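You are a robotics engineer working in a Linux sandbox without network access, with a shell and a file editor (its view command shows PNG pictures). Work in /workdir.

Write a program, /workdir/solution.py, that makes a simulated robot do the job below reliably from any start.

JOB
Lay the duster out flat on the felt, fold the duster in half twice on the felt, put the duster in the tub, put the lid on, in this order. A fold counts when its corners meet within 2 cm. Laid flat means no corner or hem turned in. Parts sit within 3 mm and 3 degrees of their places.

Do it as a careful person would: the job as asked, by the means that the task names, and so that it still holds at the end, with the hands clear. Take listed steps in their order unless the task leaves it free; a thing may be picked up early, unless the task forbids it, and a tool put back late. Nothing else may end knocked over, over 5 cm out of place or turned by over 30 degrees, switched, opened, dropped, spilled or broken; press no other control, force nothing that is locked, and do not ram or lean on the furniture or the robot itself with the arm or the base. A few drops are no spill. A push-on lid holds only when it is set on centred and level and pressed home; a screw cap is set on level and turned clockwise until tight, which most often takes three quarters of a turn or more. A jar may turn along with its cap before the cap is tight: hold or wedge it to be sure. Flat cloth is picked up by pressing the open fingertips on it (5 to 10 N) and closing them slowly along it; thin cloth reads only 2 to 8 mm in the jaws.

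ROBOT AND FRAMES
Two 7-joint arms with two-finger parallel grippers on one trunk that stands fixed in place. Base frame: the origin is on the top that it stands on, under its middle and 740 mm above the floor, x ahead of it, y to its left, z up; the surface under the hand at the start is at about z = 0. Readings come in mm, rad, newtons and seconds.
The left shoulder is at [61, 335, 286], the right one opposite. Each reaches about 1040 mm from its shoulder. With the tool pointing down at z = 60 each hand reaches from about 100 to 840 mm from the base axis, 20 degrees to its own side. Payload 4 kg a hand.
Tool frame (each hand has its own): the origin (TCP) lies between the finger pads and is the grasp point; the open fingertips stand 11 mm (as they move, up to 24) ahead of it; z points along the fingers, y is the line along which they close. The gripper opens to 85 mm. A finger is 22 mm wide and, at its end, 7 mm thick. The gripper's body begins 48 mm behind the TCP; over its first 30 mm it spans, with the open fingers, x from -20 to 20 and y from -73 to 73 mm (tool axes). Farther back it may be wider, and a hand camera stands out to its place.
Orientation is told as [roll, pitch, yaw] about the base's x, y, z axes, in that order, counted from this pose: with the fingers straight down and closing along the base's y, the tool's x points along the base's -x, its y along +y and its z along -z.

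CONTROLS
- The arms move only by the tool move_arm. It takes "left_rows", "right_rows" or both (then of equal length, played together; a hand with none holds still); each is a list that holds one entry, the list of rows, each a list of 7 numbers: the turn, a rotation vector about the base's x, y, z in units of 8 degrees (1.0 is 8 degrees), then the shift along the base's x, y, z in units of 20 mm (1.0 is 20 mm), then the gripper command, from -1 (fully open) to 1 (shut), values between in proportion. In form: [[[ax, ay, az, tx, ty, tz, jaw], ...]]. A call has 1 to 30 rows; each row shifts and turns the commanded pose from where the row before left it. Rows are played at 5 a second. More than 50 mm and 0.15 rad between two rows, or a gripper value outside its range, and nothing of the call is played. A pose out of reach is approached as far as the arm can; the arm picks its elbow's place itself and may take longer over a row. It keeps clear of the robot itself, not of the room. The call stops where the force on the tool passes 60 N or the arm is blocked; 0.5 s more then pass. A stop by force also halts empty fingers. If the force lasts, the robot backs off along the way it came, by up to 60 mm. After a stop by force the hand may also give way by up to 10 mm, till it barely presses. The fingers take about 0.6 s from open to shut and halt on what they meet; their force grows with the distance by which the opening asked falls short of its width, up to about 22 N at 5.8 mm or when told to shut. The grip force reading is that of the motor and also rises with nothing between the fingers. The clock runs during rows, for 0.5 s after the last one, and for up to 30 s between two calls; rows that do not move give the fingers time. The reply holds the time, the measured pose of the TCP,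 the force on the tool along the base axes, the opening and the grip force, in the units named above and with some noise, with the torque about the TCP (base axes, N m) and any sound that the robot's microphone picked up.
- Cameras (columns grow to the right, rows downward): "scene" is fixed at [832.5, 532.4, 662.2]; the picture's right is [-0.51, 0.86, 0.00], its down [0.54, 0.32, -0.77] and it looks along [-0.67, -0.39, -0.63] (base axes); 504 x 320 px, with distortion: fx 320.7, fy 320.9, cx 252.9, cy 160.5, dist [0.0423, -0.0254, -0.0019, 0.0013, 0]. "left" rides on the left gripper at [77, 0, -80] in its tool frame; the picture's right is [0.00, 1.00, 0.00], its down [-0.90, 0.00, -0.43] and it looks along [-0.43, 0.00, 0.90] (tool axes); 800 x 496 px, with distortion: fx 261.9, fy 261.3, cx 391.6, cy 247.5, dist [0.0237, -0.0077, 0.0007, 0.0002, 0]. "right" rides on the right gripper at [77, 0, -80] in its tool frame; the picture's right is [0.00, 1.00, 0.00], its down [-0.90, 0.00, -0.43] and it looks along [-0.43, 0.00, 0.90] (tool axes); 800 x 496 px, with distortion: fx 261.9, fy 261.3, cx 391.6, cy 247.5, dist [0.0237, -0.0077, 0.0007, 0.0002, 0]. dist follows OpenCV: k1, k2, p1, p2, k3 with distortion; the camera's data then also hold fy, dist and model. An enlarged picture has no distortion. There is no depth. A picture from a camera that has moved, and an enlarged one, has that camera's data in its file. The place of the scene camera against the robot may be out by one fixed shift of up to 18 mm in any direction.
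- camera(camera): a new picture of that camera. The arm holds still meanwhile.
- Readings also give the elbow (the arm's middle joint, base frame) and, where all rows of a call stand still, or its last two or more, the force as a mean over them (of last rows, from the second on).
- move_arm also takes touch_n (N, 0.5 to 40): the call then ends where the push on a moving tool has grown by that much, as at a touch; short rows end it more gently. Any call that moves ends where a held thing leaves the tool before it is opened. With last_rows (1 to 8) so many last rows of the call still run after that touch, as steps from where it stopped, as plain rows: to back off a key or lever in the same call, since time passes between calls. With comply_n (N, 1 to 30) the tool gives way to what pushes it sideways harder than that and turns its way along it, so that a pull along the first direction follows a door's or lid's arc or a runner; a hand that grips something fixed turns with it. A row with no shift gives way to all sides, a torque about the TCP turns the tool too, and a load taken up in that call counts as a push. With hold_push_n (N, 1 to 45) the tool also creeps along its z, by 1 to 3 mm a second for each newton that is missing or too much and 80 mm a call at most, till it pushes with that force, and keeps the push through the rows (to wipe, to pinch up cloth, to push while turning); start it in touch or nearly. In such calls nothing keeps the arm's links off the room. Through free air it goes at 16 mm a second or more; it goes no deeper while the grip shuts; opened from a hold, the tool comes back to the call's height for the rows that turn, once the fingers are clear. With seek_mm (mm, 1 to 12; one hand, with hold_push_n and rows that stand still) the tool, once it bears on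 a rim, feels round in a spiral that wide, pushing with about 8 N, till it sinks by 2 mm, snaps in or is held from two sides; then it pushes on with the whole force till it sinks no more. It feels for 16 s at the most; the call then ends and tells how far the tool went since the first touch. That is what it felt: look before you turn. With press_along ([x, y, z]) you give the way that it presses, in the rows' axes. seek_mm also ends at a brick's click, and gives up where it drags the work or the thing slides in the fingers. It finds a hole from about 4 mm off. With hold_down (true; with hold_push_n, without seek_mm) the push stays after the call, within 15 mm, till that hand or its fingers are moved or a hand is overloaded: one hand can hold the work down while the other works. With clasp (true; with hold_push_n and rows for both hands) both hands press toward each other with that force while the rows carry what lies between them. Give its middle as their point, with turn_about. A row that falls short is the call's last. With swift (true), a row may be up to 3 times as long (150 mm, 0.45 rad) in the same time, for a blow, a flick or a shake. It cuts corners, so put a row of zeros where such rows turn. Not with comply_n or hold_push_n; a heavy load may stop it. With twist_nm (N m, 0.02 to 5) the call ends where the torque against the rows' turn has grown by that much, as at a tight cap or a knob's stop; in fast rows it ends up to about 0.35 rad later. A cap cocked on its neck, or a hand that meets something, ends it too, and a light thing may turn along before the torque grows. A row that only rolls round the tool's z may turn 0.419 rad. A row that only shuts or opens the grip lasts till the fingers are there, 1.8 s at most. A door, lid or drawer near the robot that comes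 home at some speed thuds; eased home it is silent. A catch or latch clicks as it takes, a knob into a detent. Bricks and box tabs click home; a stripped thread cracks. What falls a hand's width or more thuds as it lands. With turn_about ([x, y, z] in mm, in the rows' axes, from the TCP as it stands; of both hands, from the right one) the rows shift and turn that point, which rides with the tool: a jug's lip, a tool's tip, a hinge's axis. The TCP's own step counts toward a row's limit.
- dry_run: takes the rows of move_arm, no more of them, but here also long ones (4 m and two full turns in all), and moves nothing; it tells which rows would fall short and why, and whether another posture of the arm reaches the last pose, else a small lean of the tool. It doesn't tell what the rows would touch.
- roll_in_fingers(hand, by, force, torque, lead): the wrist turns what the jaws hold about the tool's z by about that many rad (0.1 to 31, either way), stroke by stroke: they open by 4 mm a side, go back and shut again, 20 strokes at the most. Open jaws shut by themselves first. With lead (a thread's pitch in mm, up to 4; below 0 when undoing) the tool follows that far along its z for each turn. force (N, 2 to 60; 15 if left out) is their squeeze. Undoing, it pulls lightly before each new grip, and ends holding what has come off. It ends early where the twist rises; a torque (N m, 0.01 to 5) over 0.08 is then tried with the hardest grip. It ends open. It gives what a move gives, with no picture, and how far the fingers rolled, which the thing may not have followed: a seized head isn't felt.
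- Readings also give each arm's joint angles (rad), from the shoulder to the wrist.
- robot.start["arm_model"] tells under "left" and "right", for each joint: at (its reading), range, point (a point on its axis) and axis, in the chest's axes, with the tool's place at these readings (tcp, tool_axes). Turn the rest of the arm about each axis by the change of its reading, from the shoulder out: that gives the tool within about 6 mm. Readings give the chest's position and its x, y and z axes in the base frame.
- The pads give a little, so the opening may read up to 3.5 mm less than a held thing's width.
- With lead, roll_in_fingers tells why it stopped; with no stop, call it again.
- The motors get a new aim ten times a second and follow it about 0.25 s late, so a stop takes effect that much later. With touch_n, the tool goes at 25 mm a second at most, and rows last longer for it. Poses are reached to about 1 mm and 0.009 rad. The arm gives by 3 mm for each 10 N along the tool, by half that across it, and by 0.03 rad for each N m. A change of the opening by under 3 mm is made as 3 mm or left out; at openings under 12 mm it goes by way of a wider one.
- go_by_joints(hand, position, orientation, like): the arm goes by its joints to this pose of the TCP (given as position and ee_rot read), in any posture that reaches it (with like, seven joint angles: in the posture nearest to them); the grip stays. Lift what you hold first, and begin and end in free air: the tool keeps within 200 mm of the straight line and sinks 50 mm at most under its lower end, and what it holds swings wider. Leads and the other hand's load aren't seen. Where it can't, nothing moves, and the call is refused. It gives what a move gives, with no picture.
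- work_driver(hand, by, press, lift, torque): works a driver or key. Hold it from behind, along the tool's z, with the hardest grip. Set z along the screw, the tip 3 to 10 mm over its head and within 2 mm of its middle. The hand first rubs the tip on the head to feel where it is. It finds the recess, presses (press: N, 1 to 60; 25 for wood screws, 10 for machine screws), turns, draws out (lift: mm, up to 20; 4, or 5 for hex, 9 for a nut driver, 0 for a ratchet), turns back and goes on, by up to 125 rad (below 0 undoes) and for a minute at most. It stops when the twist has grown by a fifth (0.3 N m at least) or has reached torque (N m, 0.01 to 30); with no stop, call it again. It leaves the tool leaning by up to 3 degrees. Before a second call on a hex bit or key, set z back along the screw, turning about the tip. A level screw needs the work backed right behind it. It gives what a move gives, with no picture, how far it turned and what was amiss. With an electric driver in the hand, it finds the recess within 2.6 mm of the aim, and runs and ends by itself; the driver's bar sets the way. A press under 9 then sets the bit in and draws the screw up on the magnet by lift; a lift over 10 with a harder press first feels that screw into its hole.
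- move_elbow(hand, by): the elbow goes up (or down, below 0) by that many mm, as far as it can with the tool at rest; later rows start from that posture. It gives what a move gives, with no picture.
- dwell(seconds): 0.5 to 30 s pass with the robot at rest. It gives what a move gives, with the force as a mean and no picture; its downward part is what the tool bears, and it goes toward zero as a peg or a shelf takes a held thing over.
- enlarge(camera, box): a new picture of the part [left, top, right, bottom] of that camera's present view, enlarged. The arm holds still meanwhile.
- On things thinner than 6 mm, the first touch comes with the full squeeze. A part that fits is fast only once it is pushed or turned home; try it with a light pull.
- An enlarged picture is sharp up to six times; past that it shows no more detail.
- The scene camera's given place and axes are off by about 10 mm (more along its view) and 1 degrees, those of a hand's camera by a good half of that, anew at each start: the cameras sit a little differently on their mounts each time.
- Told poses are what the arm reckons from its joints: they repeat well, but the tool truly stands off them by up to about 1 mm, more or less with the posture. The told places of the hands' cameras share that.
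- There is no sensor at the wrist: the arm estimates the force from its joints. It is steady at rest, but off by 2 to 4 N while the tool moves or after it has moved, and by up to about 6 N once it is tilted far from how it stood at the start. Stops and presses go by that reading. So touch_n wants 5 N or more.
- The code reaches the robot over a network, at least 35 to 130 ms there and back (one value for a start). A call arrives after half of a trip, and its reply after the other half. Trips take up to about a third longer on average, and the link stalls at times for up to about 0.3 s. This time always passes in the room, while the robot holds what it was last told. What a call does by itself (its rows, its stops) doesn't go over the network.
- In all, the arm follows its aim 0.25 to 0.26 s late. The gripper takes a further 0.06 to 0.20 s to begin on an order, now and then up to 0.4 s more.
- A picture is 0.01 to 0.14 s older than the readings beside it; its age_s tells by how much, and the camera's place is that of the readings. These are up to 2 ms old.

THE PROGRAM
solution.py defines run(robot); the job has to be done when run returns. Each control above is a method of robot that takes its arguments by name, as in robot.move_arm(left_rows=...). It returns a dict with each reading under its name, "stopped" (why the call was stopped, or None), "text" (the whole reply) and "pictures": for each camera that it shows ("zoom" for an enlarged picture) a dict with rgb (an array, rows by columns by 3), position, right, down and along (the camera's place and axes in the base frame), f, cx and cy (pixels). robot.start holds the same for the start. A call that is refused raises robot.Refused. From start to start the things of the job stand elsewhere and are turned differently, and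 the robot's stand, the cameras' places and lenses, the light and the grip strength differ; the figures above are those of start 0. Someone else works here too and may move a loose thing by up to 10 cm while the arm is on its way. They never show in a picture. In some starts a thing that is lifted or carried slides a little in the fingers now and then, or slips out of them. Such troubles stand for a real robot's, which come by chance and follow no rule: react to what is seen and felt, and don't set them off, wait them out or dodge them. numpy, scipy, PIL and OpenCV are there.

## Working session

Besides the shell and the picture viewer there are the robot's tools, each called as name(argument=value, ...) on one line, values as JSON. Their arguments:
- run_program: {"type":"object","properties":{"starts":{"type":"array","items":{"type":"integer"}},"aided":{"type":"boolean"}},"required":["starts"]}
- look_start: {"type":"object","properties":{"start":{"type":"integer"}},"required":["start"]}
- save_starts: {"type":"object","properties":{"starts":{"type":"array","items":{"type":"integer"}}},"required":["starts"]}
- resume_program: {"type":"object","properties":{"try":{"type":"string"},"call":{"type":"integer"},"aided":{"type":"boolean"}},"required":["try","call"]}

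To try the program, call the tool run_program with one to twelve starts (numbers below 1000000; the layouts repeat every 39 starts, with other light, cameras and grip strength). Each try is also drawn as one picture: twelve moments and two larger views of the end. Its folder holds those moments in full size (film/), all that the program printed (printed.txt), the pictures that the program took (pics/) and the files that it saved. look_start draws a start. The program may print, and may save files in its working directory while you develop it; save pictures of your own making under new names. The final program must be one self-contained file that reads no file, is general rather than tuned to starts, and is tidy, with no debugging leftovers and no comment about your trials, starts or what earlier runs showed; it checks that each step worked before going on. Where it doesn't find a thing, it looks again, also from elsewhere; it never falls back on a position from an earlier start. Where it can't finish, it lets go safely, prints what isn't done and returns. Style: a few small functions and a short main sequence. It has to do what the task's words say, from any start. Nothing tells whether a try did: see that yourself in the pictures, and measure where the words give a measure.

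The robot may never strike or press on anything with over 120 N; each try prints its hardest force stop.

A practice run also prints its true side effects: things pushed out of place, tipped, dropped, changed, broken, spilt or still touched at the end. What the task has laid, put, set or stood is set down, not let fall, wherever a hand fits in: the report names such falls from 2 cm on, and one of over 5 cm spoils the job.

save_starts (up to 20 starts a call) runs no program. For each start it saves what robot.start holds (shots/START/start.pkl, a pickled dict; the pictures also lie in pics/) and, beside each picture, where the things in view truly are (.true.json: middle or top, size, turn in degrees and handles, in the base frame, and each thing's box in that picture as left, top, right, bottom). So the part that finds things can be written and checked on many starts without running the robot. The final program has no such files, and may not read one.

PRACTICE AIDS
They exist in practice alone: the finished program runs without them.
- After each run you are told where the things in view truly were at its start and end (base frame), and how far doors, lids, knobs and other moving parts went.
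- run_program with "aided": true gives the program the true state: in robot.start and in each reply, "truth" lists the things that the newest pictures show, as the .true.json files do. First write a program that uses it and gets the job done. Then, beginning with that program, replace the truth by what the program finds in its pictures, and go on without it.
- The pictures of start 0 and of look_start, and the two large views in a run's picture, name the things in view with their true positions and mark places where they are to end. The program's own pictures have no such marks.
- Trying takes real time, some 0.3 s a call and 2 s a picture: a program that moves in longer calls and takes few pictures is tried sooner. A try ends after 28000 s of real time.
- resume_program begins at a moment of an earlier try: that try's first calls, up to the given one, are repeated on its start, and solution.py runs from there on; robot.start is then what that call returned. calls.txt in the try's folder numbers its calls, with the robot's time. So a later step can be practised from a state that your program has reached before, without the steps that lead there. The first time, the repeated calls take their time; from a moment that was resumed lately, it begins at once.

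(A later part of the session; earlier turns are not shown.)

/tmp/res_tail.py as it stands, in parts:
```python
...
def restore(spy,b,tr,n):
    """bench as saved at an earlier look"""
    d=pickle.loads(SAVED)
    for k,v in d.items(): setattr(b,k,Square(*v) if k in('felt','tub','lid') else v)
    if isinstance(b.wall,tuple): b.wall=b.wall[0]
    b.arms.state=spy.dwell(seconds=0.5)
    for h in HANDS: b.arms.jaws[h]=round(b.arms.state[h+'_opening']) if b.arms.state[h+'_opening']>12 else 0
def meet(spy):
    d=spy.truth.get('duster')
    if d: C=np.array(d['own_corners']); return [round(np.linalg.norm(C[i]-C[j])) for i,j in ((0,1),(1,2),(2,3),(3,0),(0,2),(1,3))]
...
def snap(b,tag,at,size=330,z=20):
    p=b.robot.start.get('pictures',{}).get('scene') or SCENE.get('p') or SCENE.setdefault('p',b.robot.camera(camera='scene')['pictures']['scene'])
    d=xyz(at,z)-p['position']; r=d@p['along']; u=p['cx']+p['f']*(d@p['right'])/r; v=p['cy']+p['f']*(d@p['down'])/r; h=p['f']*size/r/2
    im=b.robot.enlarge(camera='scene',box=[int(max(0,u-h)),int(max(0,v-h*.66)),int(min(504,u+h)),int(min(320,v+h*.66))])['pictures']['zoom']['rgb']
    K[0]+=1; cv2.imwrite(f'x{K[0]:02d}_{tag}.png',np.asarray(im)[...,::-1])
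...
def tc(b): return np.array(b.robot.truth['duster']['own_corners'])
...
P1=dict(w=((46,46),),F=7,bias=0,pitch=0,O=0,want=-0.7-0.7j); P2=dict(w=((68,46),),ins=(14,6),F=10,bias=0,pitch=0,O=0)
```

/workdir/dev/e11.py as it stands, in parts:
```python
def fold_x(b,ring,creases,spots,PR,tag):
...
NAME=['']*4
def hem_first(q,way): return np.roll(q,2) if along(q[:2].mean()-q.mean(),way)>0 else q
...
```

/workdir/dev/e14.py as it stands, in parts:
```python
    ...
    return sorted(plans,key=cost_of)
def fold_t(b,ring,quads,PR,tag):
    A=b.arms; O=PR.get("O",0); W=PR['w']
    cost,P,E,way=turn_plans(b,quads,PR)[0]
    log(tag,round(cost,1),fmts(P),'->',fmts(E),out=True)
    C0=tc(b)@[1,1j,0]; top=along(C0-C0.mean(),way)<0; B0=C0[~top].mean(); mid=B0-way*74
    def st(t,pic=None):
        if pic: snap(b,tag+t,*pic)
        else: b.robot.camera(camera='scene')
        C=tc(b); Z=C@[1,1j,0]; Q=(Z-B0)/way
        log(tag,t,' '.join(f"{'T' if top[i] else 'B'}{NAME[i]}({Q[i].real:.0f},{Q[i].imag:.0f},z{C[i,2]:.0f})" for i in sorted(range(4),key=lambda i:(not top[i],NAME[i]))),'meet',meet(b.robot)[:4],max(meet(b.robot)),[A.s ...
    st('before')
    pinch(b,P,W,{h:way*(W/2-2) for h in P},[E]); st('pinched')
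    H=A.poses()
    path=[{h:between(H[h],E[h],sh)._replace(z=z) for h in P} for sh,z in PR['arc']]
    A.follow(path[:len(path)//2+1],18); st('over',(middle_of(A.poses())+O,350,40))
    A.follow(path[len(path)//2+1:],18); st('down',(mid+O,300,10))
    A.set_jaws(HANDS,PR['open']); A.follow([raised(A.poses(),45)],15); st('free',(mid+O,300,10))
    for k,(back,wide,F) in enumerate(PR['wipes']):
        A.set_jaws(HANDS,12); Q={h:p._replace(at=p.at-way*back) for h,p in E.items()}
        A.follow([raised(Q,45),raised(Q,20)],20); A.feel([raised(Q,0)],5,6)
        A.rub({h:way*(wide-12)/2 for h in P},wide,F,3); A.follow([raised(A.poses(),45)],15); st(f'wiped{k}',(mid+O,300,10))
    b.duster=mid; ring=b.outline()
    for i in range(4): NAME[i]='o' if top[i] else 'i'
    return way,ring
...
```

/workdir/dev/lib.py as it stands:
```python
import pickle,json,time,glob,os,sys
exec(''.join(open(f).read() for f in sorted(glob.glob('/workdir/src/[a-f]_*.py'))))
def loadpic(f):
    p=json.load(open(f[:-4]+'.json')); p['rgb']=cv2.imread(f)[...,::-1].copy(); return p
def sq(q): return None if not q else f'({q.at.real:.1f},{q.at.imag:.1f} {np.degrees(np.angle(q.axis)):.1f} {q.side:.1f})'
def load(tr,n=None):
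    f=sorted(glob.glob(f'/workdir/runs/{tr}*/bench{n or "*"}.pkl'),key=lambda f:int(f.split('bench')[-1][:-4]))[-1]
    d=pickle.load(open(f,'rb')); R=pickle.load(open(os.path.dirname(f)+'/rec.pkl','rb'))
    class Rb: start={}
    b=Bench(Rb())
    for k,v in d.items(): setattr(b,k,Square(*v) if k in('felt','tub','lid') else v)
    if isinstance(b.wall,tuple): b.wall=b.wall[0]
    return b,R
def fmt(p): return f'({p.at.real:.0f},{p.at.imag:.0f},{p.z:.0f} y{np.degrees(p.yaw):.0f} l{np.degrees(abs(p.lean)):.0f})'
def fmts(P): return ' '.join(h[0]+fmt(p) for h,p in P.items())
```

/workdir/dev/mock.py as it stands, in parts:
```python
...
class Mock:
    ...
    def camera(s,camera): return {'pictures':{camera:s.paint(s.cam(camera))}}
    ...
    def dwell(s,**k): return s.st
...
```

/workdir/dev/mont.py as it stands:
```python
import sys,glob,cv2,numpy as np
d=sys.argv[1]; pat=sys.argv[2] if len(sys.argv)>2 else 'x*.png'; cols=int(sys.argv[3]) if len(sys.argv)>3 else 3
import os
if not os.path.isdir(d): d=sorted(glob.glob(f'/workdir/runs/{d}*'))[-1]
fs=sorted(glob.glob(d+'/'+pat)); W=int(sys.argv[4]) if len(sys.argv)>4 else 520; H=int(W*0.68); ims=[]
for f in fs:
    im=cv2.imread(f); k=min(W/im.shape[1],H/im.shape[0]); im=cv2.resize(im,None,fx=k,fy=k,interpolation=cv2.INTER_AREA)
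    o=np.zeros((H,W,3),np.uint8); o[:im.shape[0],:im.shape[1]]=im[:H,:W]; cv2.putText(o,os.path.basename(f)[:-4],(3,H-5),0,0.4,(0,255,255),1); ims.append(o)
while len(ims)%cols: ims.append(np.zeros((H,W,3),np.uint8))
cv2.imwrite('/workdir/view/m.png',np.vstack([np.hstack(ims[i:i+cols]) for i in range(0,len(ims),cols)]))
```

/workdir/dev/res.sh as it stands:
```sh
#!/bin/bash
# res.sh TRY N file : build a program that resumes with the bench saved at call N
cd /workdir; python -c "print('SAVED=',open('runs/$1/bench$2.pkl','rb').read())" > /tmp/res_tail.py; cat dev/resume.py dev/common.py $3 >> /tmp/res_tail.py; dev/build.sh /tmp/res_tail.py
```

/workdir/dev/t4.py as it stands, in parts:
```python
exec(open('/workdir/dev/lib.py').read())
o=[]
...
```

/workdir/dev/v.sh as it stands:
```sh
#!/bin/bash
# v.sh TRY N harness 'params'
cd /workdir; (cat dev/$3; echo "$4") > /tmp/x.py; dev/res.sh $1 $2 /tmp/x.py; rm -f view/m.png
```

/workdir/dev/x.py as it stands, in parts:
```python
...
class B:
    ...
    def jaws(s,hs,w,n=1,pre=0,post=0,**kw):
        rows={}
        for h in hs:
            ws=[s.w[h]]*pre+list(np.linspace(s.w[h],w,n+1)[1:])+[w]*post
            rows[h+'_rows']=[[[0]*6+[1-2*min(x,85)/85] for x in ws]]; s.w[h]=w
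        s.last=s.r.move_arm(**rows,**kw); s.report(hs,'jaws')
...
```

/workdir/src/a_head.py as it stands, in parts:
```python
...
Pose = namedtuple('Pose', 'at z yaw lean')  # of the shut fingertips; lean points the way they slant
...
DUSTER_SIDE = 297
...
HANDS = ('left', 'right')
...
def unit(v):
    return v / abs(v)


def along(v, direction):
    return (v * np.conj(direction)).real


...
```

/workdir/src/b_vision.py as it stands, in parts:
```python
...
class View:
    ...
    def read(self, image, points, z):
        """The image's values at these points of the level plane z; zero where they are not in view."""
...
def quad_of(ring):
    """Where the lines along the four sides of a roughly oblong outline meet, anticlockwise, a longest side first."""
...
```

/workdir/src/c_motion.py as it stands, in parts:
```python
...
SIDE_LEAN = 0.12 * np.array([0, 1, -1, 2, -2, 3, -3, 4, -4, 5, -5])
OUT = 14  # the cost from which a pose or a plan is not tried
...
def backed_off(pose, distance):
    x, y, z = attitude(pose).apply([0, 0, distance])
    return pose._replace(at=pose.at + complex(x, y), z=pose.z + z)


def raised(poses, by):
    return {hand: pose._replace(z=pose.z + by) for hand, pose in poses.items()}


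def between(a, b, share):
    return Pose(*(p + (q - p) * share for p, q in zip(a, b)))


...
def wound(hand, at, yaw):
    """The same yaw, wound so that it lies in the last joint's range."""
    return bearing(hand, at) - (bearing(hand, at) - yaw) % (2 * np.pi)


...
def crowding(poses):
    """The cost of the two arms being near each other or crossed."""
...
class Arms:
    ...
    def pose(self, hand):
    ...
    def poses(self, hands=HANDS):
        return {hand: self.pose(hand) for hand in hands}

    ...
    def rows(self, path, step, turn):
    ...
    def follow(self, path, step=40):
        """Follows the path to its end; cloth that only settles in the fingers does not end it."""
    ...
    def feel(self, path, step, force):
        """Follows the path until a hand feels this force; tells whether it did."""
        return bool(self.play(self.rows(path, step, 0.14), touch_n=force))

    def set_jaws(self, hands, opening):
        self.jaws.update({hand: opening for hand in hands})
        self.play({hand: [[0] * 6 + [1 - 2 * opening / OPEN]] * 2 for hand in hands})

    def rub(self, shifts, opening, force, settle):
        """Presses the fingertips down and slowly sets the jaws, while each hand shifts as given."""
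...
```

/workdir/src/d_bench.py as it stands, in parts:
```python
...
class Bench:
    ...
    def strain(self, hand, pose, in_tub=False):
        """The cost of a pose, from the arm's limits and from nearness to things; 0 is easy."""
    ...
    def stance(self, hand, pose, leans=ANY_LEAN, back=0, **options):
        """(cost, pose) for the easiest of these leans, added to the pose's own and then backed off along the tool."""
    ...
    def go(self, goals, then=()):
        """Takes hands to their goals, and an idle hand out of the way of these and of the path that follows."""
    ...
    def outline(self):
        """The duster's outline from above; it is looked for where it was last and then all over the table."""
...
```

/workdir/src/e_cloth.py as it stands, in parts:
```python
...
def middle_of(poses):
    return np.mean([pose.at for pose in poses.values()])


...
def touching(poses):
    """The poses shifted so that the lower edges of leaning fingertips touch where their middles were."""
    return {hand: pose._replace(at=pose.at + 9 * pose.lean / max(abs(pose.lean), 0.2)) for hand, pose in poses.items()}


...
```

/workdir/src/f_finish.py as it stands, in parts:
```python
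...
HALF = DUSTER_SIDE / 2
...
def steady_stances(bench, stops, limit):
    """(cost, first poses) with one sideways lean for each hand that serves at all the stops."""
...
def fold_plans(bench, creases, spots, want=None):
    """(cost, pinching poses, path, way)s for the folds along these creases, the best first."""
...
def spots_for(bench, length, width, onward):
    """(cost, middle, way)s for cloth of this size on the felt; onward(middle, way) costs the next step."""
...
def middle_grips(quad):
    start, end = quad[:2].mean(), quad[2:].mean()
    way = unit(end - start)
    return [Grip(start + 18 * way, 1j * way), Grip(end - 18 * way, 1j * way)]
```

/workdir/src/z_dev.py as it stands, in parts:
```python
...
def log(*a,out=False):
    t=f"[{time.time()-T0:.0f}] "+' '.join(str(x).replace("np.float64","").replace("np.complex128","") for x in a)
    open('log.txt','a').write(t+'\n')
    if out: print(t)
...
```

View /workdir/view/m.png

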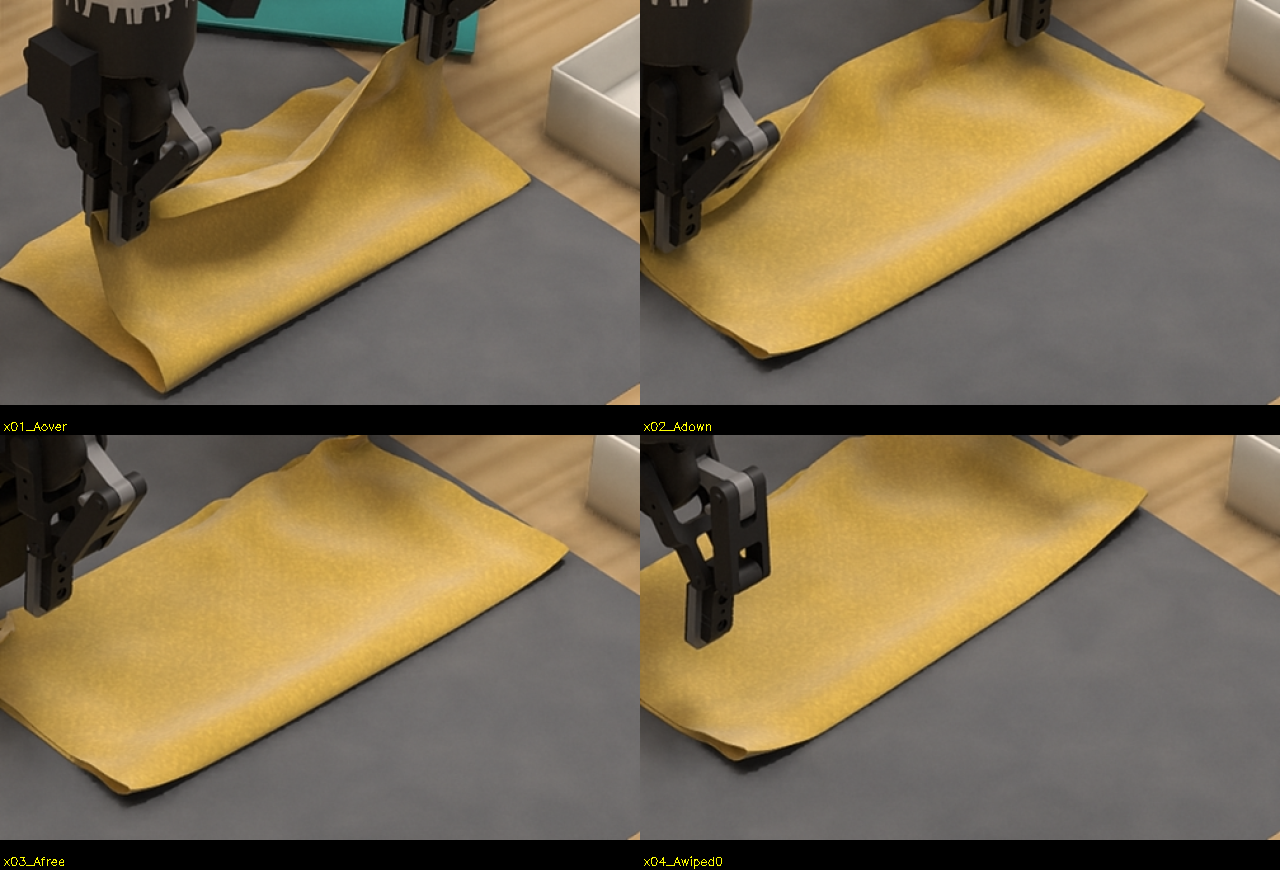

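```bash
cd /workdir; for r in runs/04[2-6]*; do echo "== $r $(grep -o 'def fold_[a-z]*(b,' $r/solution.py | tr '\n' ' ')"; tail -1 $r/solution.py | cut -c1-260; grep -a -v '^\[[0-9]*\] #' $r/printed.txt | cut -c1-170 | grep -v 'end t' | head -9; done; cat dev/e12.py
```

```text
== runs/042_start2 def fold_x(b, 
P1=dict(w=46,bias=4.5); P2=dict(w=58,bias=5)
[13] A 1.2 r(334,176,0 y-133 l0) l(511,363,0 y-133 l0) -> r(370,265,10 y-165 l0) l(618,333,10 y-165 l0)
[19] A before T(-146,148,z1) T(-145,-144,z1) B(147,142,z3) B(144,-147,z1) meet [293, 289, 289, 291] 413 [85.1, 0.0]
[39] A pinched T(-125,150,z1) T(-133,-141,z1) B(132,142,z3) B(126,-151,z1) meet [257, 293, 260, 291] 392 [2.0, 10.3]
[53] A hang T(-12,150,z43) T(1,-140,z30) B(8,140,z30) B(4,-151,z30) meet [26, 291, 12, 290] 302 [2.0, 10.3]
[63] A taut T(8,152,z1) T(-4,-141,z1) B(-4,140,z1) B(0,-151,z3) meet [16, 291, 11, 294] 303 [2.0, 10.3]
[74] A free T(8,151,z2) T(-6,-141,z1) B(-1,141,z1) B(-1,-151,z3) meet [13, 291, 11, 292] 301 [85.1, 29.7]
[74] B 0.5 r(519,189,0 y-256 l0) l(493,297,0 y-76 l0) -> r(548,164,10 y-255 l0) l(519,272,10 y-75 l0)
[75] B before Ti(-141,-6,z1) To(-151,3,z2) Bi(151,4,z3) Bo(141,-1,z1) meet [13, 291, 11, 292] 301 [85.1, 29.7]
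[102] B pinched Ti(-120,-3,z1) To(-123,0,z5) Bi(133,6,z3) Bo(110,-3,z1) meet [6, 252, 24, 233] 255 [9.7, 2.9]
== runs/043_start2 def fold_c(b, 
P1=None; NM=list('oiio'); P2=dict(w=58,side=18,over=0,down=((-50,60),(-18,28),(0,8),(0,3)))
[67] B 0.9 l(386,269,0 y-77 l0) r(409,167,0 y-257 l7) -> l(533,272,88 y-75 l0) r(561,171,88 y-255 l7)
[68] B before Ti(141,8,z1) To(151,-1,z2) Bi(-150,-6,z3) Bo(-141,-1,z1) meet [13, 291, 11, 292] 301 [85.1, 29.7]
[92] B pinched Ti(11,76,z0) To(9,66,z1) Bi(-239,63,z3) Bo(-229,68,z1) meet [10, 250, 11, 238] 250 [3.5, 11.2]
[106] B hang Ti(19,30,z174) To(8,67,z248) Bi(-28,-21,z1) Bo(6,54,z19) meet [83, 186, 84, 229] 265 [3.5, 11.2]
[118] B half Ti(43,29,z10) To(5,65,z75) Bi(169,-20,z3) Bo(181,60,z5) meet [83, 135, 82, 189] 198 [3.5, 11.2]
[131] B down Ti(-75,44,z13) To(-7,65,z1) Bi(45,33,z3) Bo(32,122,z4) meet [72, 121, 90, 69] 133 [3.5, 11.2]
[156] B free Ti(-74,-22,z4) To(-2,-2,z1) Bi(42,-32,z1) Bo(34,56,z4) meet [74, 116, 89, 69] 133 [85.1, 64.0]
== runs/044_start2 def fold_c(b, 
P1=None; NM=list('oiio'); P2=dict(w=58,side=18,over=0,down=((-50,60),(-18,28),(0,8),(0,3)))
[5] B 0.9 l(387,270,0 y-77 l0) r(410,168,0 y-257 l7) -> l(533,272,88 y-75 l0) r(560,171,88 y-255 l7)
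[6] B before Ti(141,7,z1) To(151,-1,z2) Bi(-150,-6,z3) Bo(-141,-1,z1) meet [13, 291, 11, 292] 301 [85.1, 29.7]
[27] B pinched Ti(18,74,z1) To(9,66,z1) Bi(-238,64,z3) Bo(-229,68,z1) meet [11, 256, 10, 238] 256 [5.5, 10.8]
[40] B worked Ti(14,73,z1) To(3,67,z1) Bi(-233,64,z3) Bo(-224,68,z1) meet [13, 246, 10, 226] 246 [5.5, 10.3]
[54] B worked Ti(9,73,z1) To(-2,66,z1) Bi(-228,64,z3) Bo(-219,68,z1) meet [13, 237, 10, 217] 237 [5.5, 10.3]
[66] B worked Ti(4,71,z1) To(-8,66,z1) Bi(-223,64,z3) Bo(-213,69,z1) meet [14, 227, 11, 205] 227 [5.5, 9.2]
[78] B hang Ti(16,47,z210) To(-12,65,z251) Bi(-27,37,z14) Bo(-24,43,z18) meet [53, 201, 8, 234] 239 [2.9, 8.8]
[87] B half Ti(24,33,z23) To(-11,64,z77) Bi(180,46,z1) Bo(168,50,z5) meet [72, 158, 14, 193] 206 [2.9, 8.8]
[98] B down Ti(-56,32,z7) To(-4,63,z2) Bi(77,72,z1) Bo(64,76,z5) meet [61, 139, 14, 69] 139 [2.9, 8.8]
== runs/045_start2 
NM=list('oiio'); VAR=[(0,0,58,10,18,1),(1,0.785,50,16,0,1),(0,0.785,50,16,0,1),(1,0,50,-4,18,1)]
[20] 0 shut top/low [(49, 1), (38, 1)] far [4, 5] 11.2
[25] 0 up top/low [(92, 37), (21, 1)] far [3, 5] 10.8
[44] 0 undone top/low [(63, 2), (-19, 17)] far [19, 21] 64.9
[59] 1 shut top/low [(46, 1), (42, 0)] far [2, 2] 3.3
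[64] 1 up top/low [(73, 64), (74, 54)] far [2, 2] 2.9
[82] 1 undone top/low [(-7, 2), (-3, 1)] far [2, 2] 56.1
[100] 2 shut top/low [(35, 1), (41, 24)] far [2, 7] 7.7
[105] 2 up top/low [(61, 62), (105, 1)] far [2, 9] 4.8
[122] 2 undone top/low [(-7, 1), (102, 1)] far [4, 7] 56.1
== runs/046_start2 def fold_c(b, 
P1=None; NM=list('oiio'); P2=dict(w=48,d=38,side=18,over=0,down=((-50,60),(-18,28),(0,8),(0,3)))
[5] B 0.9 l(388,270,0 y-77 l0) r(411,168,0 y-257 l7) -> l(533,272,92 y-75 l0) r(560,171,92 y-255 l7)
[6] B before Ti(141,7,z1) To(151,-1,z2) Bi(-150,-6,z3) Bo(-141,-1,z1) meet [13, 291, 11, 292] 301 [85.1, 29.7]
[25] B pinched Ti(14,74,z0) To(19,66,z1) Bi(-241,62,z3) Bo(-232,68,z1) meet [10, 255, 11, 251] 260 [4.0, 10.8]
[36] B undone Ti(24,76,z1) To(36,70,z1) Bi(-271,62,z3) Bo(-260,68,z1) meet [14, 295, 12, 296] 306 [53.9, 53.9]
[51] B pinched Ti(31,70,z1) To(30,70,z4) Bi(-229,62,z3) Bo(-219,67,z1) meet [3, 261, 12, 249] 261 [7.7, 4.0]
[62] B hang Ti(29,66,z242) To(28,71,z247) Bi(-5,42,z17) Bo(1,59,z35) meet [7, 229, 25, 214] 234 [3.3, 2.4]
[74] B half Ti(29,64,z70) To(27,70,z74) Bi(192,46,z1) Bo(168,64,z6) meet [8, 178, 30, 157] 183 [3.3, 2.4]
[87] B down Ti(31,64,z3) To(29,68,z3) Bi(67,68,z1) Bo(41,85,z6) meet [5, 36, 31, 20] 37 [3.3, 2.4]
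[102] B free Ti(-14,-5,z3) To(9,-11,z3) Bi(16,-0,z1) Bo(-11,16,z7) meet [23, 30, 32, 34] 34 [85.1, 53.9]
def end_grips(quad,d,side):
    """both ends of the first side; the fingers close square to it"""
    e=unit(quad[1]-quad[0]); inward=1j*e
    return [Grip(quad[0]+side*e+d*inward,inward),Grip(quad[1]-side*e+d*inward,inward)]
def end_path(held,ahead,middle,way,reach):
    X=middle+way*HALF/2; turn=np.angle(way/ahead); L=292-reach
    start,above=middle_of(held),X+way*45
    rise=[carried(held,start+(above-start)*sh,turn*sh,z) for sh,z in ((0,0.45*L),(0.3,L),(0.65,L+35))]
    return rise+[carried(held,X+way*s,turn,z) for s,z in ((45,L+35),(35,L-5),(-45,L-40),(-125,L-110),(-150,L-140))]
def end_plans(b,sides,spots,reach):
    plans,limit=[],OUT
    holds=[(held,-g[0].inward) for g in sides for held in holds_of(g) if steady_stances(b,[held],OUT)[0]<OUT]
    for (sc,middle,way),(held,ahead) in product(spots,holds):
        if sc<limit and along(way,ahead)>-0.5:
            p=end_path(held,ahead,middle,way,reach); turn=np.angle(way/ahead)
            cost,poses=steady_stances(b,[held,carried(held,middle+way*(HALF/2-reach),turn,0),p[3],p[-1]],limit-sc)
            cost+=sc+abs(turn)/2+abs(middle_of(p[3])-middle_of(held))/400
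            if cost<limit: plans.append((cost,poses,ahead,middle,way)); limit=min(limit,cost+1.5)
    return sorted(plans,key=cost_of)
def fold_c(b,ring,quads,spots,PR,tag):
    A=b.arms; O=22-28j; W=PR['w']; reach=PR['d']+W/2-2
    cost,P,ahead,middle,way=end_plans(b,[end_grips(q,PR['d'],PR['side']) for q in quads],spots,reach)[0]
    P=touching(P); path=end_path(P,ahead,middle,way,reach)
    log(tag,round(cost,1),fmts(P),'->',fmts(path[-1]),out=True)
    C0=tc(b)@[1,1j,0]; top=along(C0-C0.mean(),ahead)>0
    def st(t,way,pic=None):
        if pic: snap(b,tag+t,*pic)
        else: b.robot.camera(camera='scene')
        C=tc(b); Z=C@[1,1j,0]; Q=(Z-middle_of(A.poses()) if t not in('before','free') else Z-Z.mean())/way
        log(tag,t,' '.join(f"{'T' if top[i] else 'B'}{NAME[i]}({Q[i].real:.0f},{Q[i].imag:.0f},z{C[i,2]:.0f})" for i in sorted(range(4),key=lambda i:(not top[i],NAME[i]))),'meet',meet(b.robot)[:4],max(meet(b.robot)),[A.state[h+'_opening'] for h in HANDS],out=True)
    st('before',ahead)
    P0=P
    for shift in (0,6,-4):
        P={h:p._replace(at=p.at-ahead*shift) for h,p in P0.items()}
        pinch(b,P,W,{h:-ahead*(W/2-2) for h in P},path); st('pinched',ahead)
        h=min(P,key=lambda h:abs(C0-P[h].at).min())
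        if tag=='A' or A.state[h+'_opening']<6: break
        wipe_off(b,W+6); st('undone',ahead)
    reach+=shift
    held={h:p._replace(at=A.pose(h).at) for h,p in P.items()}
    path=end_path(held,ahead,middle,way,reach)
    A.follow(path[:4],30); st('hang',way,(middle_of(A.poses())+O,450,130))
    A.follow(path[4:],22); st('half',way,(middle+O,350,30))
    C=tc(b)@[1,1j,0]; turn=np.angle(way/ahead)
    tips=C0[top]; tail=C[~top]
    if np.ptp(along(tips,1j*ahead))>100:
        a=tips[np.argsort(along(tips,1j*ahead))]; t=tail[np.argsort(along(tail,1j*way))]; turn=np.angle((t[1]-t[0])/(a[1]-a[0]))
    end=tail.mean()+(middle_of(held)-tips.mean())*np.exp(1j*turn)+way*PR['over']
    A.follow([carried(held,end+way*s,turn,z) for s,z in PR['down']],15); st('down',way,(middle+O,300,10))
    wipe_off(b,W+6); b.duster=middle; ring=b.outline(); st('free',way,(ring.mean()+O,300,10))
    for i in range(4): NAME[i]='o' if top[i] else 'i'
    return way,ring
NAME=['']*4
def test(spy,b):
    restore(spy,b,0,0); ring=b.outline()
    quad=quad_of(ring)
    if P1:
        way,ring=fold_c(b,ring,[np.roll(quad,k) for k in range(4)],spots_for(b,HALF,DUSTER_SIDE,lambda m,w:second_fold_cost(b,m,w)),P1,'A'); quad=quad_of(ring)
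    else: NAME[:]=NM
    way,ring=fold_c(b,ring,[np.roll(quad,k) for k in (1,3)],spots_for(b,HALF,HALF,lambda m,w:0),P2,'B')
```

```bash
cd /workdir; cat > dev/e16.py <<'E'
def turn_holds(q,PR):
    """q: hem first. yields (held, last, creeps, u)"""
    for H0,S0,H1,S1 in ((q[0],q[3],q[1],q[2]),(q[1],q[2],q[0],q[3])):
        u=unit(H1-H0); s=1j*u*np.sign(along(S0-H0,1j*u)); mirror=lambda v: v-2*u*along(v,u)
        spec=[]
        for tip,to,sg,(ang,D,W,side,yawed,splay) in ((H0,H1,1,PR['hem']),(S0,S1,-1,PR['spine'])):
            g=u*np.cos(ang)+sg*s*np.sin(ang); off=sg*s*side
            spec.append((tip+off+g*(D-W/2),g,to+mirror(off+g*(D-2))+u*PR['over'],yawed*np.angle(-mirror(g)/g),-sg*s*splay,W,-sg*s))
        for hands,sides in product(permutations(HANDS),product((1j,-1j),repeat=2)):
            held={h:Pose(at,0,wound(h,at,np.angle(g*sd)),lean) for h,sd,(at,g,end,dy,lean,W,o) in zip(hands,sides,spec)}
            last={h:Pose(end,0,held[h].yaw+dy,o*0.13-u*PR['pitch']) for h,(at,g,end,dy,lean,W,o) in zip(hands,spec)}
            yield held,last,{h:(g,W) for h,(at,g,end,dy,lean,W,o) in zip(hands,spec)},u
def turn_plans(b,q,PR,limit=OUT):
    plans=[]
    for held,last,gs,u in turn_holds(q,PR):
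        cost,P=steady_stances(b,[held,last],limit)
        if P:
            E={h:p._replace(lean=p.lean+(P[h].lean-held[h].lean)*np.exp(1j*(p.yaw-held[h].yaw))) for h,p in last.items()}
            plans.append((cost,touching(P),E,gs,u)); limit=min(limit,cost+0.5)
    return sorted(plans,key=cost_of)
def strip(m,w): return m+w*np.array([-74+148j,-74-148j,74-148j,74+148j])
def turn_cost(b,m,w,PR):
    p=turn_plans(b,strip(m,w),PR); return p[0][0] if p else OUT
def fold_t(b,ring,way,PR,tag='B'):
    A=b.arms; O=PR.get("O",22-28j); q=hem_first(quad_of(ring),way)
    cost,P,E,gs,u=turn_plans(b,q,PR)[0]; hem,spine=P
    log(tag,round(cost,1),fmts(P),'->',fmts(E),out=True)
    C0=tc(b)@[1,1j,0]; top=along(C0-C0.mean(),u)<0; B0=C0[~top].mean(); mid=B0-u*74+way*74; sg=np.sign(along(way,1j*u))
    def st(t,pic=None):
        if pic: snap(b,tag+t,*pic)
        else: b.robot.camera(camera='scene')
        C=tc(b); Z=C@[1,1j,0]; Q=(Z-B0)/u
        log(tag,t,' '.join(f"{'T' if top[i] else 'B'}{NAME[i]}({Q[i].real:.0f},{sg*Q[i].imag:.0f},z{C[i,2]:.0f})" for i in sorted(range(4),key=lambda i:(not top[i],NAME[i]))),'max',max(meet(b.robot)),[A.state[h+'_opening'] for h in P],out=True)
    st('before')
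    A.jaws.update({h:W for h,(g,W) in gs.items()})
    b.go({h:backed_off(p,70) for h,p in P.items()}); A.follow([{h:backed_off(p,22) for h,p in P.items()}],20)
    A.feel([{h:backed_off(p,1) for h,p in P.items()}],5,8)
    A.rub({h:g*(W/2-2) for h,(g,W) in gs.items()},0,PR['F'],6); st('pinched')
    H=A.poses()
    path=[{h:between(H[h],E[h],sh)._replace(z=z) for h in P} for sh,z in PR['arc']]
    A.follow(path[:3],22); st('over',(middle_of(A.poses())+O,350,40))
    A.follow(path[3:],18); st('down',(mid+O,300,10))
    A.set_jaws(HANDS,PR['open']); A.follow([raised(A.poses(),60)],15); st('free',(mid+O,260,10))
    return st,hem,B0,u,mid,O
def press(b,h,at,F,secs,yaw=None):
    A=b.arms; A.jaws[h]=0; p=b.stance(h,Pose(at,0,A.pose(h).yaw if yaw is None else yaw,0j),SIDE_LEAN[:1])[1]
    b.go({h:backed_off(p,60)}); A.follow([{h:backed_off(p,22)}],15); A.feel([{h:backed_off(p,0)}],5,F)
    if secs: A.state=b.robot.dwell(seconds=secs)
    A.follow([{h:backed_off(p,60)}],20)
ARC=((0.02,25),(0.2,72),(0.5,98),(0.8,72),(0.96,28),(1,10))
def test(spy,b):
    restore(spy,b,0,0); ring=b.outline()
    quad=quad_of(ring)
    if P1: way,ring=fold_x(b,ring,[middle_grips(quad),middle_grips(np.roll(quad,1))],spots_for(b,HALF,DUSTER_SIDE,lambda m,w:turn_cost(b,m,w,P2)),P1,'A'); log('WAY',np.degrees(np.angle(way)),NAME,spy.n,out=True)
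    else: way=WAY; NAME[:]=NM
    st,hem,B0,u,mid,O=fold_t(b,ring,way,P2)
    after(b,st,hem,B0,u,way,mid,O)
def after(b,st,hem,B0,u,way,mid,O):
    b.robot.dwell(seconds=5); st('waited')
    for secs in (0,10):
        press(b,hem,B0-u*12+way*12,7,secs); st(f'pressed{secs}',(mid+O,260,10))
E
sed -n '1,/^def hem_first/p' dev/e11.py > dev/h11.py; cat dev/h11.py dev/e16.py > dev/e16f.py
cat > /tmp/t.py <<'E'
exec(open('/workdir/dev/lib.py').read())
src=open('/workdir/dev/e16.py').read(); exec(src[:src.index('def fold_t')])
b,R=load('036_start2',48); ring=R[0]['ring']; ring=[r for r in R if r['n']==48][0]['ring']
P2=dict(hem=(0.785,42,40,0,1,0),spine=(0,40,44,10,0,0.25),over=8,pitch=0)
t=time.time(); spots=spots_for(b,HALF,DUSTER_SIDE,lambda m,w:turn_cost(b,m,w,P2)); print(time.time()-t,[(round(c,1),np.round(m),round(np.degrees(np.angle(w)))) for c,m,w in spots[:8]])
quad=quad_of(ring); plans=fold_plans(b,[middle_grips(quad),middle_grips(np.roll(quad,1))],spots)
for c,P,ahead,m,w in plans[:3]:
    p=turn_plans(b,strip(m,w),P2)[0]; print(round(c,1),fmts(P),np.round(m),round(np.degrees(np.angle(w))),'|',round(p[0],1),fmts(p[1]),fmts(p[2]))
E
python /tmp/t.py
```

```text
6.6368677616119385 [(np.float64(8.7), np.complex128(436+238j), -165), (np.float64(9.4), np.complex128(362+238j), 45), (np.float64(13.8), np.complex128(473+276j), -165), (np.float64(13.9), np.complex128(510+239j), 105), (14.0, np.complex128(399+201j), 45), (14.0, np.complex128(436+238j), 45), (14.0, np.complex128(473+276j), 45), (14.0, np.complex128(510+313j), 45)]
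11.1 l(326,361,0 y-224 l7) r(513,184,0 y-224 l0) (362+238j) 45 | 9.1 r(227,289,0 y-90 l0) l(311,371,0 y-135 l6) r(421,116,0 y-180 l7) l(491,201,0 y-135 l13)
11.1 l(326,361,0 y-224 l7) r(513,184,0 y-44 l0) (362+238j) 45 | 9.1 r(227,289,0 y-90 l0) l(311,371,0 y-135 l6) r(421,116,0 y-180 l7) l(491,201,0 y-135 l13)
11.8 r(331,179,0 y-133 l0) l(508,366,0 y-313 l7) (362+238j) 45 | 9.1 r(227,289,0 y-90 l0) l(311,371,0 y-135 l6) r(421,116,0 y-180 l7) l(491,201,0 y-135 l13)
```

```bash
cd /workdir; cat > /tmp/t.py <<'E'
exec(open('/workdir/dev/lib.py').read())
src=open('/workdir/dev/e16.py').read(); exec(src[:src.index('def fold_t')])
b,R=load('036_start2',48)
print(b.felt,b.tub,b.lid)
for P2 in (dict(hem=(0.785,42,40,0,1,0),spine=(0,40,44,10,0,0.25),over=8,pitch=0),dict(hem=(0,40,44,12,1,0.12),spine=(0,40,44,10,0,0.12),over=8,pitch=0)):
  for m,w in ((436+238j,45),(436+238j,-135),(400+238j,60)):
    w=np.exp(1j*np.radians(w)); rows=[]
    for held,last,gs,u in turn_holds(strip(m,w),P2):
        s=[[round(b.strain(h,p),1) for h,p in P.items()]+[round(crowding(P),1)] for P in (held,last)]
        rows.append((np.sum(s),s,fmts(held),fmts(last)))
    for r in sorted(rows,key=cost_of)[:2]: print(str(r[1:]).replace('np.float64',''))
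E
python /tmp/t.py
```

```text
Square(at=(473.11193263183736+275.7870423328084j), axis=np.complex128(0.7025063252039718+0.7116774993270557j), side=420) Square(at=(767.0349269559938+477.1485644414915j), axis=np.complex128(0.6966879426536894+0.7173743169092197j), side=np.float64(189.74320347283088)) Square(at=(544.8901016931811+630.2476604666663j), axis=np.complex128(0.8063966626364424+0.5913750269404413j), side=np.float64(191.75235890512033))
([[0, (3.2), (60.4)], [0, 0, (86.4)]], 'r(301,290,0 y-90 l0) l(389,375,0 y-135 l14)', 'r(494,115,0 y-180 l7) l(565,200,0 y-135 l7)')
([[0, (3.4), (63.1)], [0, 0, (86.4)]], 'r(301,290,0 y-90 l0) l(389,375,0 y-315 l14)', 'r(494,115,0 y-180 l7) l(565,200,0 y-315 l7)')
([[0, 0, (63.1)], [(0.4), (0.0), (86.4)]], 'l(571,186,0 y-90 l0) r(483,101,0 y-135 l14)', 'l(378,361,0 y-180 l7) r(307,276,0 y-135 l7)')
([[0, (16.5), (63.1)], [0, 0, (90.0)]], 'l(384,373,0 y-180 l0) r(299,285,0 y-135 l14)', 'l(559,180,0 y-90 l7) r(474,109,0 y-135 l7)')
([[0, 0, (56.3)], [0, (10.3), (86.4)]], 'r(485,121,0 y-165 l0) l(545,228,0 y-120 l14)', 'r(267,262,0 y-75 l7) l(330,352,0 y-120 l7)')
([[0, 0, (63.1)], [0, (10.3), (86.4)]], 'r(485,121,0 y-165 l0) l(545,228,0 y-300 l14)', 'r(267,262,0 y-75 l7) l(330,352,0 y-300 l7)')
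([[(0.1), 0, (53.0)], [0, 0, (59.4)]], 'r(300,286,0 y-135 l7) l(389,375,0 y-135 l7)', 'r(476,111,0 y-135 l7) l(565,200,0 y-135 l7)')
([[0, 0, (54.0)], [(0.0), 0, (59.4)]], 'r(484,102,0 y-135 l7) l(573,191,0 y-135 l7)', 'r(309,278,0 y-135 l7) l(398,367,0 y-135 l7)')
([[0, (0.0), (53.0)], [0, 0, (59.4)]], 'l(388,374,0 y-135 l7) r(299,285,0 y-135 l7)', 'l(563,198,0 y-135 l7) r(474,109,0 y-135 l7)')
([[0, 0, (53.8)], [0, (0.0), (59.4)]], 'l(572,190,0 y-135 l7) r(483,101,0 y-135 l7)', 'l(396,365,0 y-135 l7) r(307,276,0 y-135 l7)')
([[0, 0, (53.0)], [0, (10.3), (59.4)]], 'r(482,119,0 y-120 l7) l(545,228,0 y-120 l7)', 'r(267,243,0 y-120 l7) l(330,352,0 y-120 l7)')
([[0, 0, (53.0)], [0, (10.3), (59.4)]], 'r(482,119,0 y-120 l7) l(545,228,0 y-300 l7)', 'r(267,243,0 y-120 l7) l(330,352,0 y-300 l7)')
```

```bash
cd /workdir; sed -i 's/,-sg\*s\*splay,W,-sg\*s))/,sg*s*splay,W,sg*s))/' dev/e16.py; cat dev/h11.py dev/e16.py > dev/e16f.py; python /tmp/t.py | cut -c1-200 | awk 'NR%2==0'
cat > /tmp/t2.py <<'E'
exec(open('/workdir/dev/lib.py').read())
src=open('/workdir/dev/e16.py').read(); exec(src[:src.index('def fold_t')])
b,R=load('036_start2',48); ring=[r for r in R if r['n']==48][0]['ring']
P2=dict(hem=(0.785,42,40,0,1,0),spine=(0,40,44,10,0,0.25),over=8,pitch=0)
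t=time.time(); spots=spots_for(b,HALF,DUSTER_SIDE,lambda m,w:turn_cost(b,m,w,P2)); print(time.time()-t,[(round(c,1),np.round(m),round(np.degrees(np.angle(w)))) for c,m,w in spots[:8]])
quad=quad_of(ring); plans=fold_plans(b,[middle_grips(quad),middle_grips(np.roll(quad,1))],spots)
for c,P,ahead,m,w in plans[:3]:
    p=turn_plans(b,strip(m,w),P2)[0]; print(round(c,1),fmts(P),np.round(m),round(np.degrees(np.angle(w))),'|',round(p[0],1),fmts(p[1]),fmts(p[2]))
E
python /tmp/t2.py | sed 's/np.float64//g; s/np.complex128//g'
```

```text
([[0, 0, 0], [0, 0, 0]], 'r(301,290,0 y-90 l0) l(389,375,0 y-135 l14)', 'r(494,115,0 y-180 l7) l(565,200,0 y-135 l7)')
([[0, 0, (2.5)], [0, 0, (9.0)]], 'l(571,186,0 y-90 l0) r(483,101,0 y-135 l14)', 'l(378,361,0 y-180 l7) r(307,276,0 y-135 l7)')
([[0, 0, 0], [0, 0, 0]], 'r(256,254,0 y-75 l0) l(319,358,0 y-120 l14)', 'r(488,135,0 y-165 l7) l(534,234,0 y-120 l7)')
([[0, 0, (2.4)], [0, 0, (1.7)]], 'r(300,286,0 y-135 l7) l(389,375,0 y-135 l7)', 'r(476,111,0 y-135 l7) l(565,200,0 y-135 l7)')
([[0, 0, (2.4)], [0, 0, (1.7)]], 'l(572,190,0 y-135 l7) r(483,101,0 y-135 l7)', 'l(396,365,0 y-135 l7) r(307,276,0 y-135 l7)')
([[0, 0, (2.4)], [0, (0.0), (1.7)]], 'r(482,119,0 y-120 l7) l(545,228,0 y-120 l7)', 'r(267,243,0 y-120 l7) l(330,352,0 y-120 l7)')
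4.806598424911499 [((0.0), (399+201j), 45), ((0.0), (436+238j), 45), ((0.0), (473+276j), 45), ((0.0), (436+238j), 75), ((0.3), (510+239j), 45), ((0.3), (437+164j), 45), ((0.3), (474+202j), 45), ((0.4), (362+238j), 45)]
0.9 l(326,361,0 y-224 l7) r(513,184,0 y-224 l0) (399+201j) 45 | 0.0 r(264,253,0 y-90 l0) l(345,332,0 y-135 l14) r(458,79,0 y-180 l7) l(528,164,0 y-135 l7)
0.9 l(326,361,0 y-224 l7) r(513,184,0 y-44 l0) (399+201j) 45 | 0.0 r(264,253,0 y-90 l0) l(345,332,0 y-135 l14) r(458,79,0 y-180 l7) l(528,164,0 y-135 l7)
1.2 l(326,361,0 y-224 l7) r(513,184,0 y-224 l0) (437+164j) 45 | 0.0 r(301,216,0 y-90 l0) l(383,295,0 y-135 l14) r(495,42,0 y-180 l7) l(566,127,0 y-135 l7)
```

```bash
cd /workdir; dev/v.sh 036_start2 48 e16f.py "P1=dict(w=((46,46),),F=6,bias=0,pitch=0); P2=dict(hem=(0.785,42,40,0,1,0),spine=(0,40,44,10,0,0.25),over=8,pitch=0,F=8,arc=ARC,open=24)"
```

```text
(no output)
```

resume_program(try="036_start2", call=140, aided=true)

```text
start 2: the program ran to its end; ended at 290 s after 13 calls; force stops 0; side effects: duster is still touched; picture: runs/057_start2/film.png
truly, at the start (base frame, mm): duster middle [199.0, 77.0, 17.0], its own corners [[311.0, 62.0, 5.0], [261.0, -10.0, 6.0], [125.0, 131.0, 1.0], [252.0, 153.0, 4.0]], 29% lying open; felt top [474.0, 276.0, 0.0], turned 45.0 degrees; duster tub top [768.0, 477.0, 4.0], turned 46.0 degrees; tub middle [768.0, 477.0, 25.0], turned 46.0 degrees; tub lid middle [545.0, 630.0, 17.0], turned -54.0 degrees
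truly, at the end (base frame, mm): duster middle [433.0, 263.0, 16.0], its own corners [[494.0, 99.0, 1.0], [248.0, 257.0, 2.0], [423.0, 451.0, 1.0], [599.0, 216.0, 1.0]], 75% lying open; felt top [474.0, 276.0, 0.0], turned 45.0 degrees; duster tub top [768.0, 477.0, 4.0], turned 46.0 degrees; tub middle [768.0, 477.0, 25.0], turned 46.0 degrees; tub lid middle [545.0, 630.0, 17.0], turned -54.0 degrees
[12] A 0.9 l(322,365,0 y-224 l7) r(513,184,0 y-224 l0) -> l(349,338,10 y-225 l7) r(536,153,10 y-225 l0)
[60] EXC Hitch('the duster slipped out of the fingers') [('test', 1181), ('fold_x', 1121), ('follow', 402)]
[60] end t 290.0 calls 13 [(0.98)]
```

```bash
cd /workdir; python dev/mont.py 057 'x*B*.png' 3 480; ls runs/057*
```

```text
bench4.pkl
calls.txt
film
film.png
log.txt
pics
printed.txt
rec.pkl
solution.py
x01_p.png
Traceback (most recent call last):
  File "/workdir/dev/mont.py", line 10, in <module>
    cv2.imwrite('/workdir/view/m.png',np.vstack([np.hstack(ims[i:i+cols]) for i in range(0,len(ims),cols)]))
                                      ~~~~~~~~~^^^^^^^^^^^^^^^^^^^^^^^^^^^^^^^^^^^^^^^^^^^^^^^^^^^^^^^^^^^^
    return _nx.concatenate(arrs, 0, dtype=dtype, casting=casting)
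           ~~~~~~~~~~~~~~~^^^^^^^^^^^^^^^^^^^^^^^^^^^^^^^^^^^^^^^
ValueError: need at least one array to concatenate
```

View /workdir/view/m.png

```text
The path /workdir/view/m.png does not exist. Please provide a valid path.
```

```bash
cd /workdir; cat runs/057*/log.txt | cut -c1-200; tail -14 runs/057*/calls.txt | tr '\n' ';'
```

```text
[5] #1 n4 t264 area 0.977 open 0.98 [(92, 5), (89, 2), (85, 4), (102, 0)]
[12] A 0.9 l(322,365,0 y-224 l7) r(513,184,0 y-224 l0) -> l(349,338,10 y-225 l7) r(536,153,10 y-225 l0)
[60] 13 STOP row 4 (left hand): the held thing left the tool; the commanded pose is now the measured o
[60] EXC Hitch('the duster slipped out of the fingers') [('test', 1181), ('fold_x', 1121), ('follow', 402)]
[60] end t 290.0 calls 13 [(0.98)]
140 260.4 s enlarge;141 261.6 s dwell;142 261.9 s dry_run;143 263.6 s move_arm;144 263.7 s enlarge;145 270.6 s camera;146 271.3 s dry_run;147 275.6 s move_arm;148 276.9 s move_arm;149 278.6 s move_arm;150 288.3 s move_arm;151 288.4 s camera;152 288.6 s enlarge;153 290.0 s move_arm;
```

View /workdir/runs/057_start2/x01_p.png

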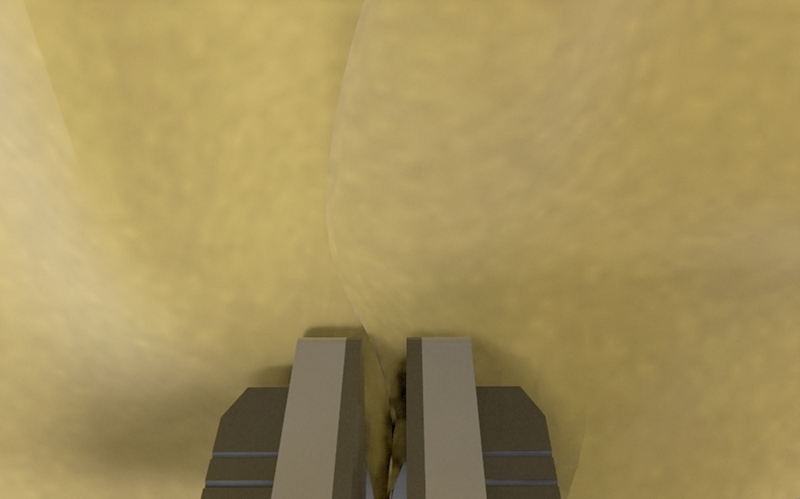

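```bash
cd /workdir; sed -i "s/\[middle_grips(quad),middle_grips(np.roll(quad,1))\],spots_for(b,HALF,DUSTER_SIDE,lambda m,w:turn_cost/[g for g in (middle_grips(quad),middle_grips(np.roll(quad,1))) if 'at' not in P1 or min(abs(x.at-P1['at']) for x in g)<40],spots_for(b,HALF,DUSTER_SIDE,lambda m,w:turn_cost/" dev/e16.py; cat dev/h11.py dev/e16.py > dev/e16f.py
sed -i 's/plans=fold_plans(b,\[middle_grips(quad),middle_grips(np.roll(quad,1))\],spots)/plans=fold_plans(b,[g for g in (middle_grips(quad),middle_grips(np.roll(quad,1))) if min(abs(x.at-331-179j) for x in g)<40],spots)/' /tmp/t2.py; python /tmp/t2.py | sed 's/np.float64//g; s/np.complex128//g' | tail -3
dev/v.sh 036_start2 48 e16f.py "P1=dict(w=((46,46),),F=6,bias=0,pitch=0,at=331+179j); P2=dict(hem=(0.785,42,40,0,1,0),spine=(0,40,44,10,0,0.25),over=8,pitch=0,F=8,arc=ARC,open=24)"
```

```text
1.2 r(331,179,0 y-133 l0) l(508,366,0 y-133 l0) (436+238j) 15 | 0.6 r(420,93,0 y-210 l7) l(524,128,0 y-165 l14) r(358,349,0 y-120 l13) l(467,369,0 y-165 l7)
2.0 r(331,179,0 y-133 l0) l(508,366,0 y-313 l0) (399+201j) 45 | 0.0 r(264,253,0 y-90 l0) l(345,332,0 y-135 l14) r(458,79,0 y-180 l7) l(528,164,0 y-135 l7)
2.2 r(331,179,0 y-133 l0) l(508,366,0 y-313 l0) (436+238j) 15 | 0.6 r(420,93,0 y-210 l7) l(524,128,0 y-165 l14) r(358,349,0 y-120 l13) l(467,369,0 y-165 l7)
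```

resume_program(try="036_start2", call=140, aided=true)

```text
start 2: the program ran to its end; ended at 314 s after 31 calls; force stops 0; side effects: duster is still touched; picture: runs/058_start2/film.png
truly, at the start (base frame, mm): duster middle [199.0, 77.0, 17.0], its own corners [[311.0, 62.0, 5.0], [261.0, -10.0, 6.0], [125.0, 131.0, 1.0], [252.0, 153.0, 4.0]], 29% lying open; felt top [474.0, 276.0, 0.0], turned 45.0 degrees; duster tub top [768.0, 477.0, 4.0], turned 46.0 degrees; tub middle [768.0, 477.0, 25.0], turned 46.0 degrees; tub lid middle [545.0, 630.0, 17.0], turned -54.0 degrees
truly, at the end (base frame, mm): duster middle [433.0, 273.0, 24.0], its own corners [[461.0, 207.0, 3.0], [392.0, 220.0, 95.0], [333.0, 362.0, 2.0], [339.0, 363.0, 1.0]], 31% lying open; felt top [474.0, 276.0, 0.0], turned 45.0 degrees; duster tub top [768.0, 477.0, 4.0], turned 46.0 degrees; tub middle [768.0, 477.0, 25.0], turned 46.0 degrees; tub lid middle [545.0, 630.0, 17.0], turned -54.0 degrees
[11] A 1.2 r(331,179,0 y-133 l0) l(508,366,0 y-133 l0) -> r(530,131,10 y-75 l0) l(462,379,10 y-75 l0)
[77] A free T(-4,-145,z4) T(-2,148,z2) B(2,-149,z1) B(4,146,z1) meet [8, 293, 7, 295] 297 [84.7, 18.0]
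[77] WAY 15.371565700970203 ['i', 'o', 'o', 'i'] 23
[77] B 0.7 r(422,93,0 y-209 l7) l(523,128,0 y-164 l14) -> r(357,354,0 y-119 l13) l(466,367,0 y-164 l7)
[78] B before Ti(-296,-1,z1) To(-292,-8,z4) Bi(-1,3,z1) Bo(1,-3,z2) max 297 [18.0, 84.7]
[103] B pinched Ti(-279,9,z1) To(-266,17,z7) Bi(-3,5,z1) Bo(-3,-1,z2) max 276 [3.3, 8.8]
[114] EXC Hitch('the right hand did not get there: None') [('test', 1183), ('fold_t', 1168), ('follow', 411)]
[114] end t 314.3 calls 31 [(0.98), (0.49)]
```

```bash
cd /workdir; python dev/mont.py 058 'x*B*.png' 3 480
```

```text
Traceback (most recent call last):
  File "/workdir/dev/mont.py", line 10, in <module>
    cv2.imwrite('/workdir/view/m.png',np.vstack([np.hstack(ims[i:i+cols]) for i in range(0,len(ims),cols)]))
                                      ~~~~~~~~~^^^^^^^^^^^^^^^^^^^^^^^^^^^^^^^^^^^^^^^^^^^^^^^^^^^^^^^^^^^^
ValueError: need at least one array to concatenate
```

View /workdir/view/m.png

```text
The path /workdir/view/m.png does not exist. Please provide a valid path.
```

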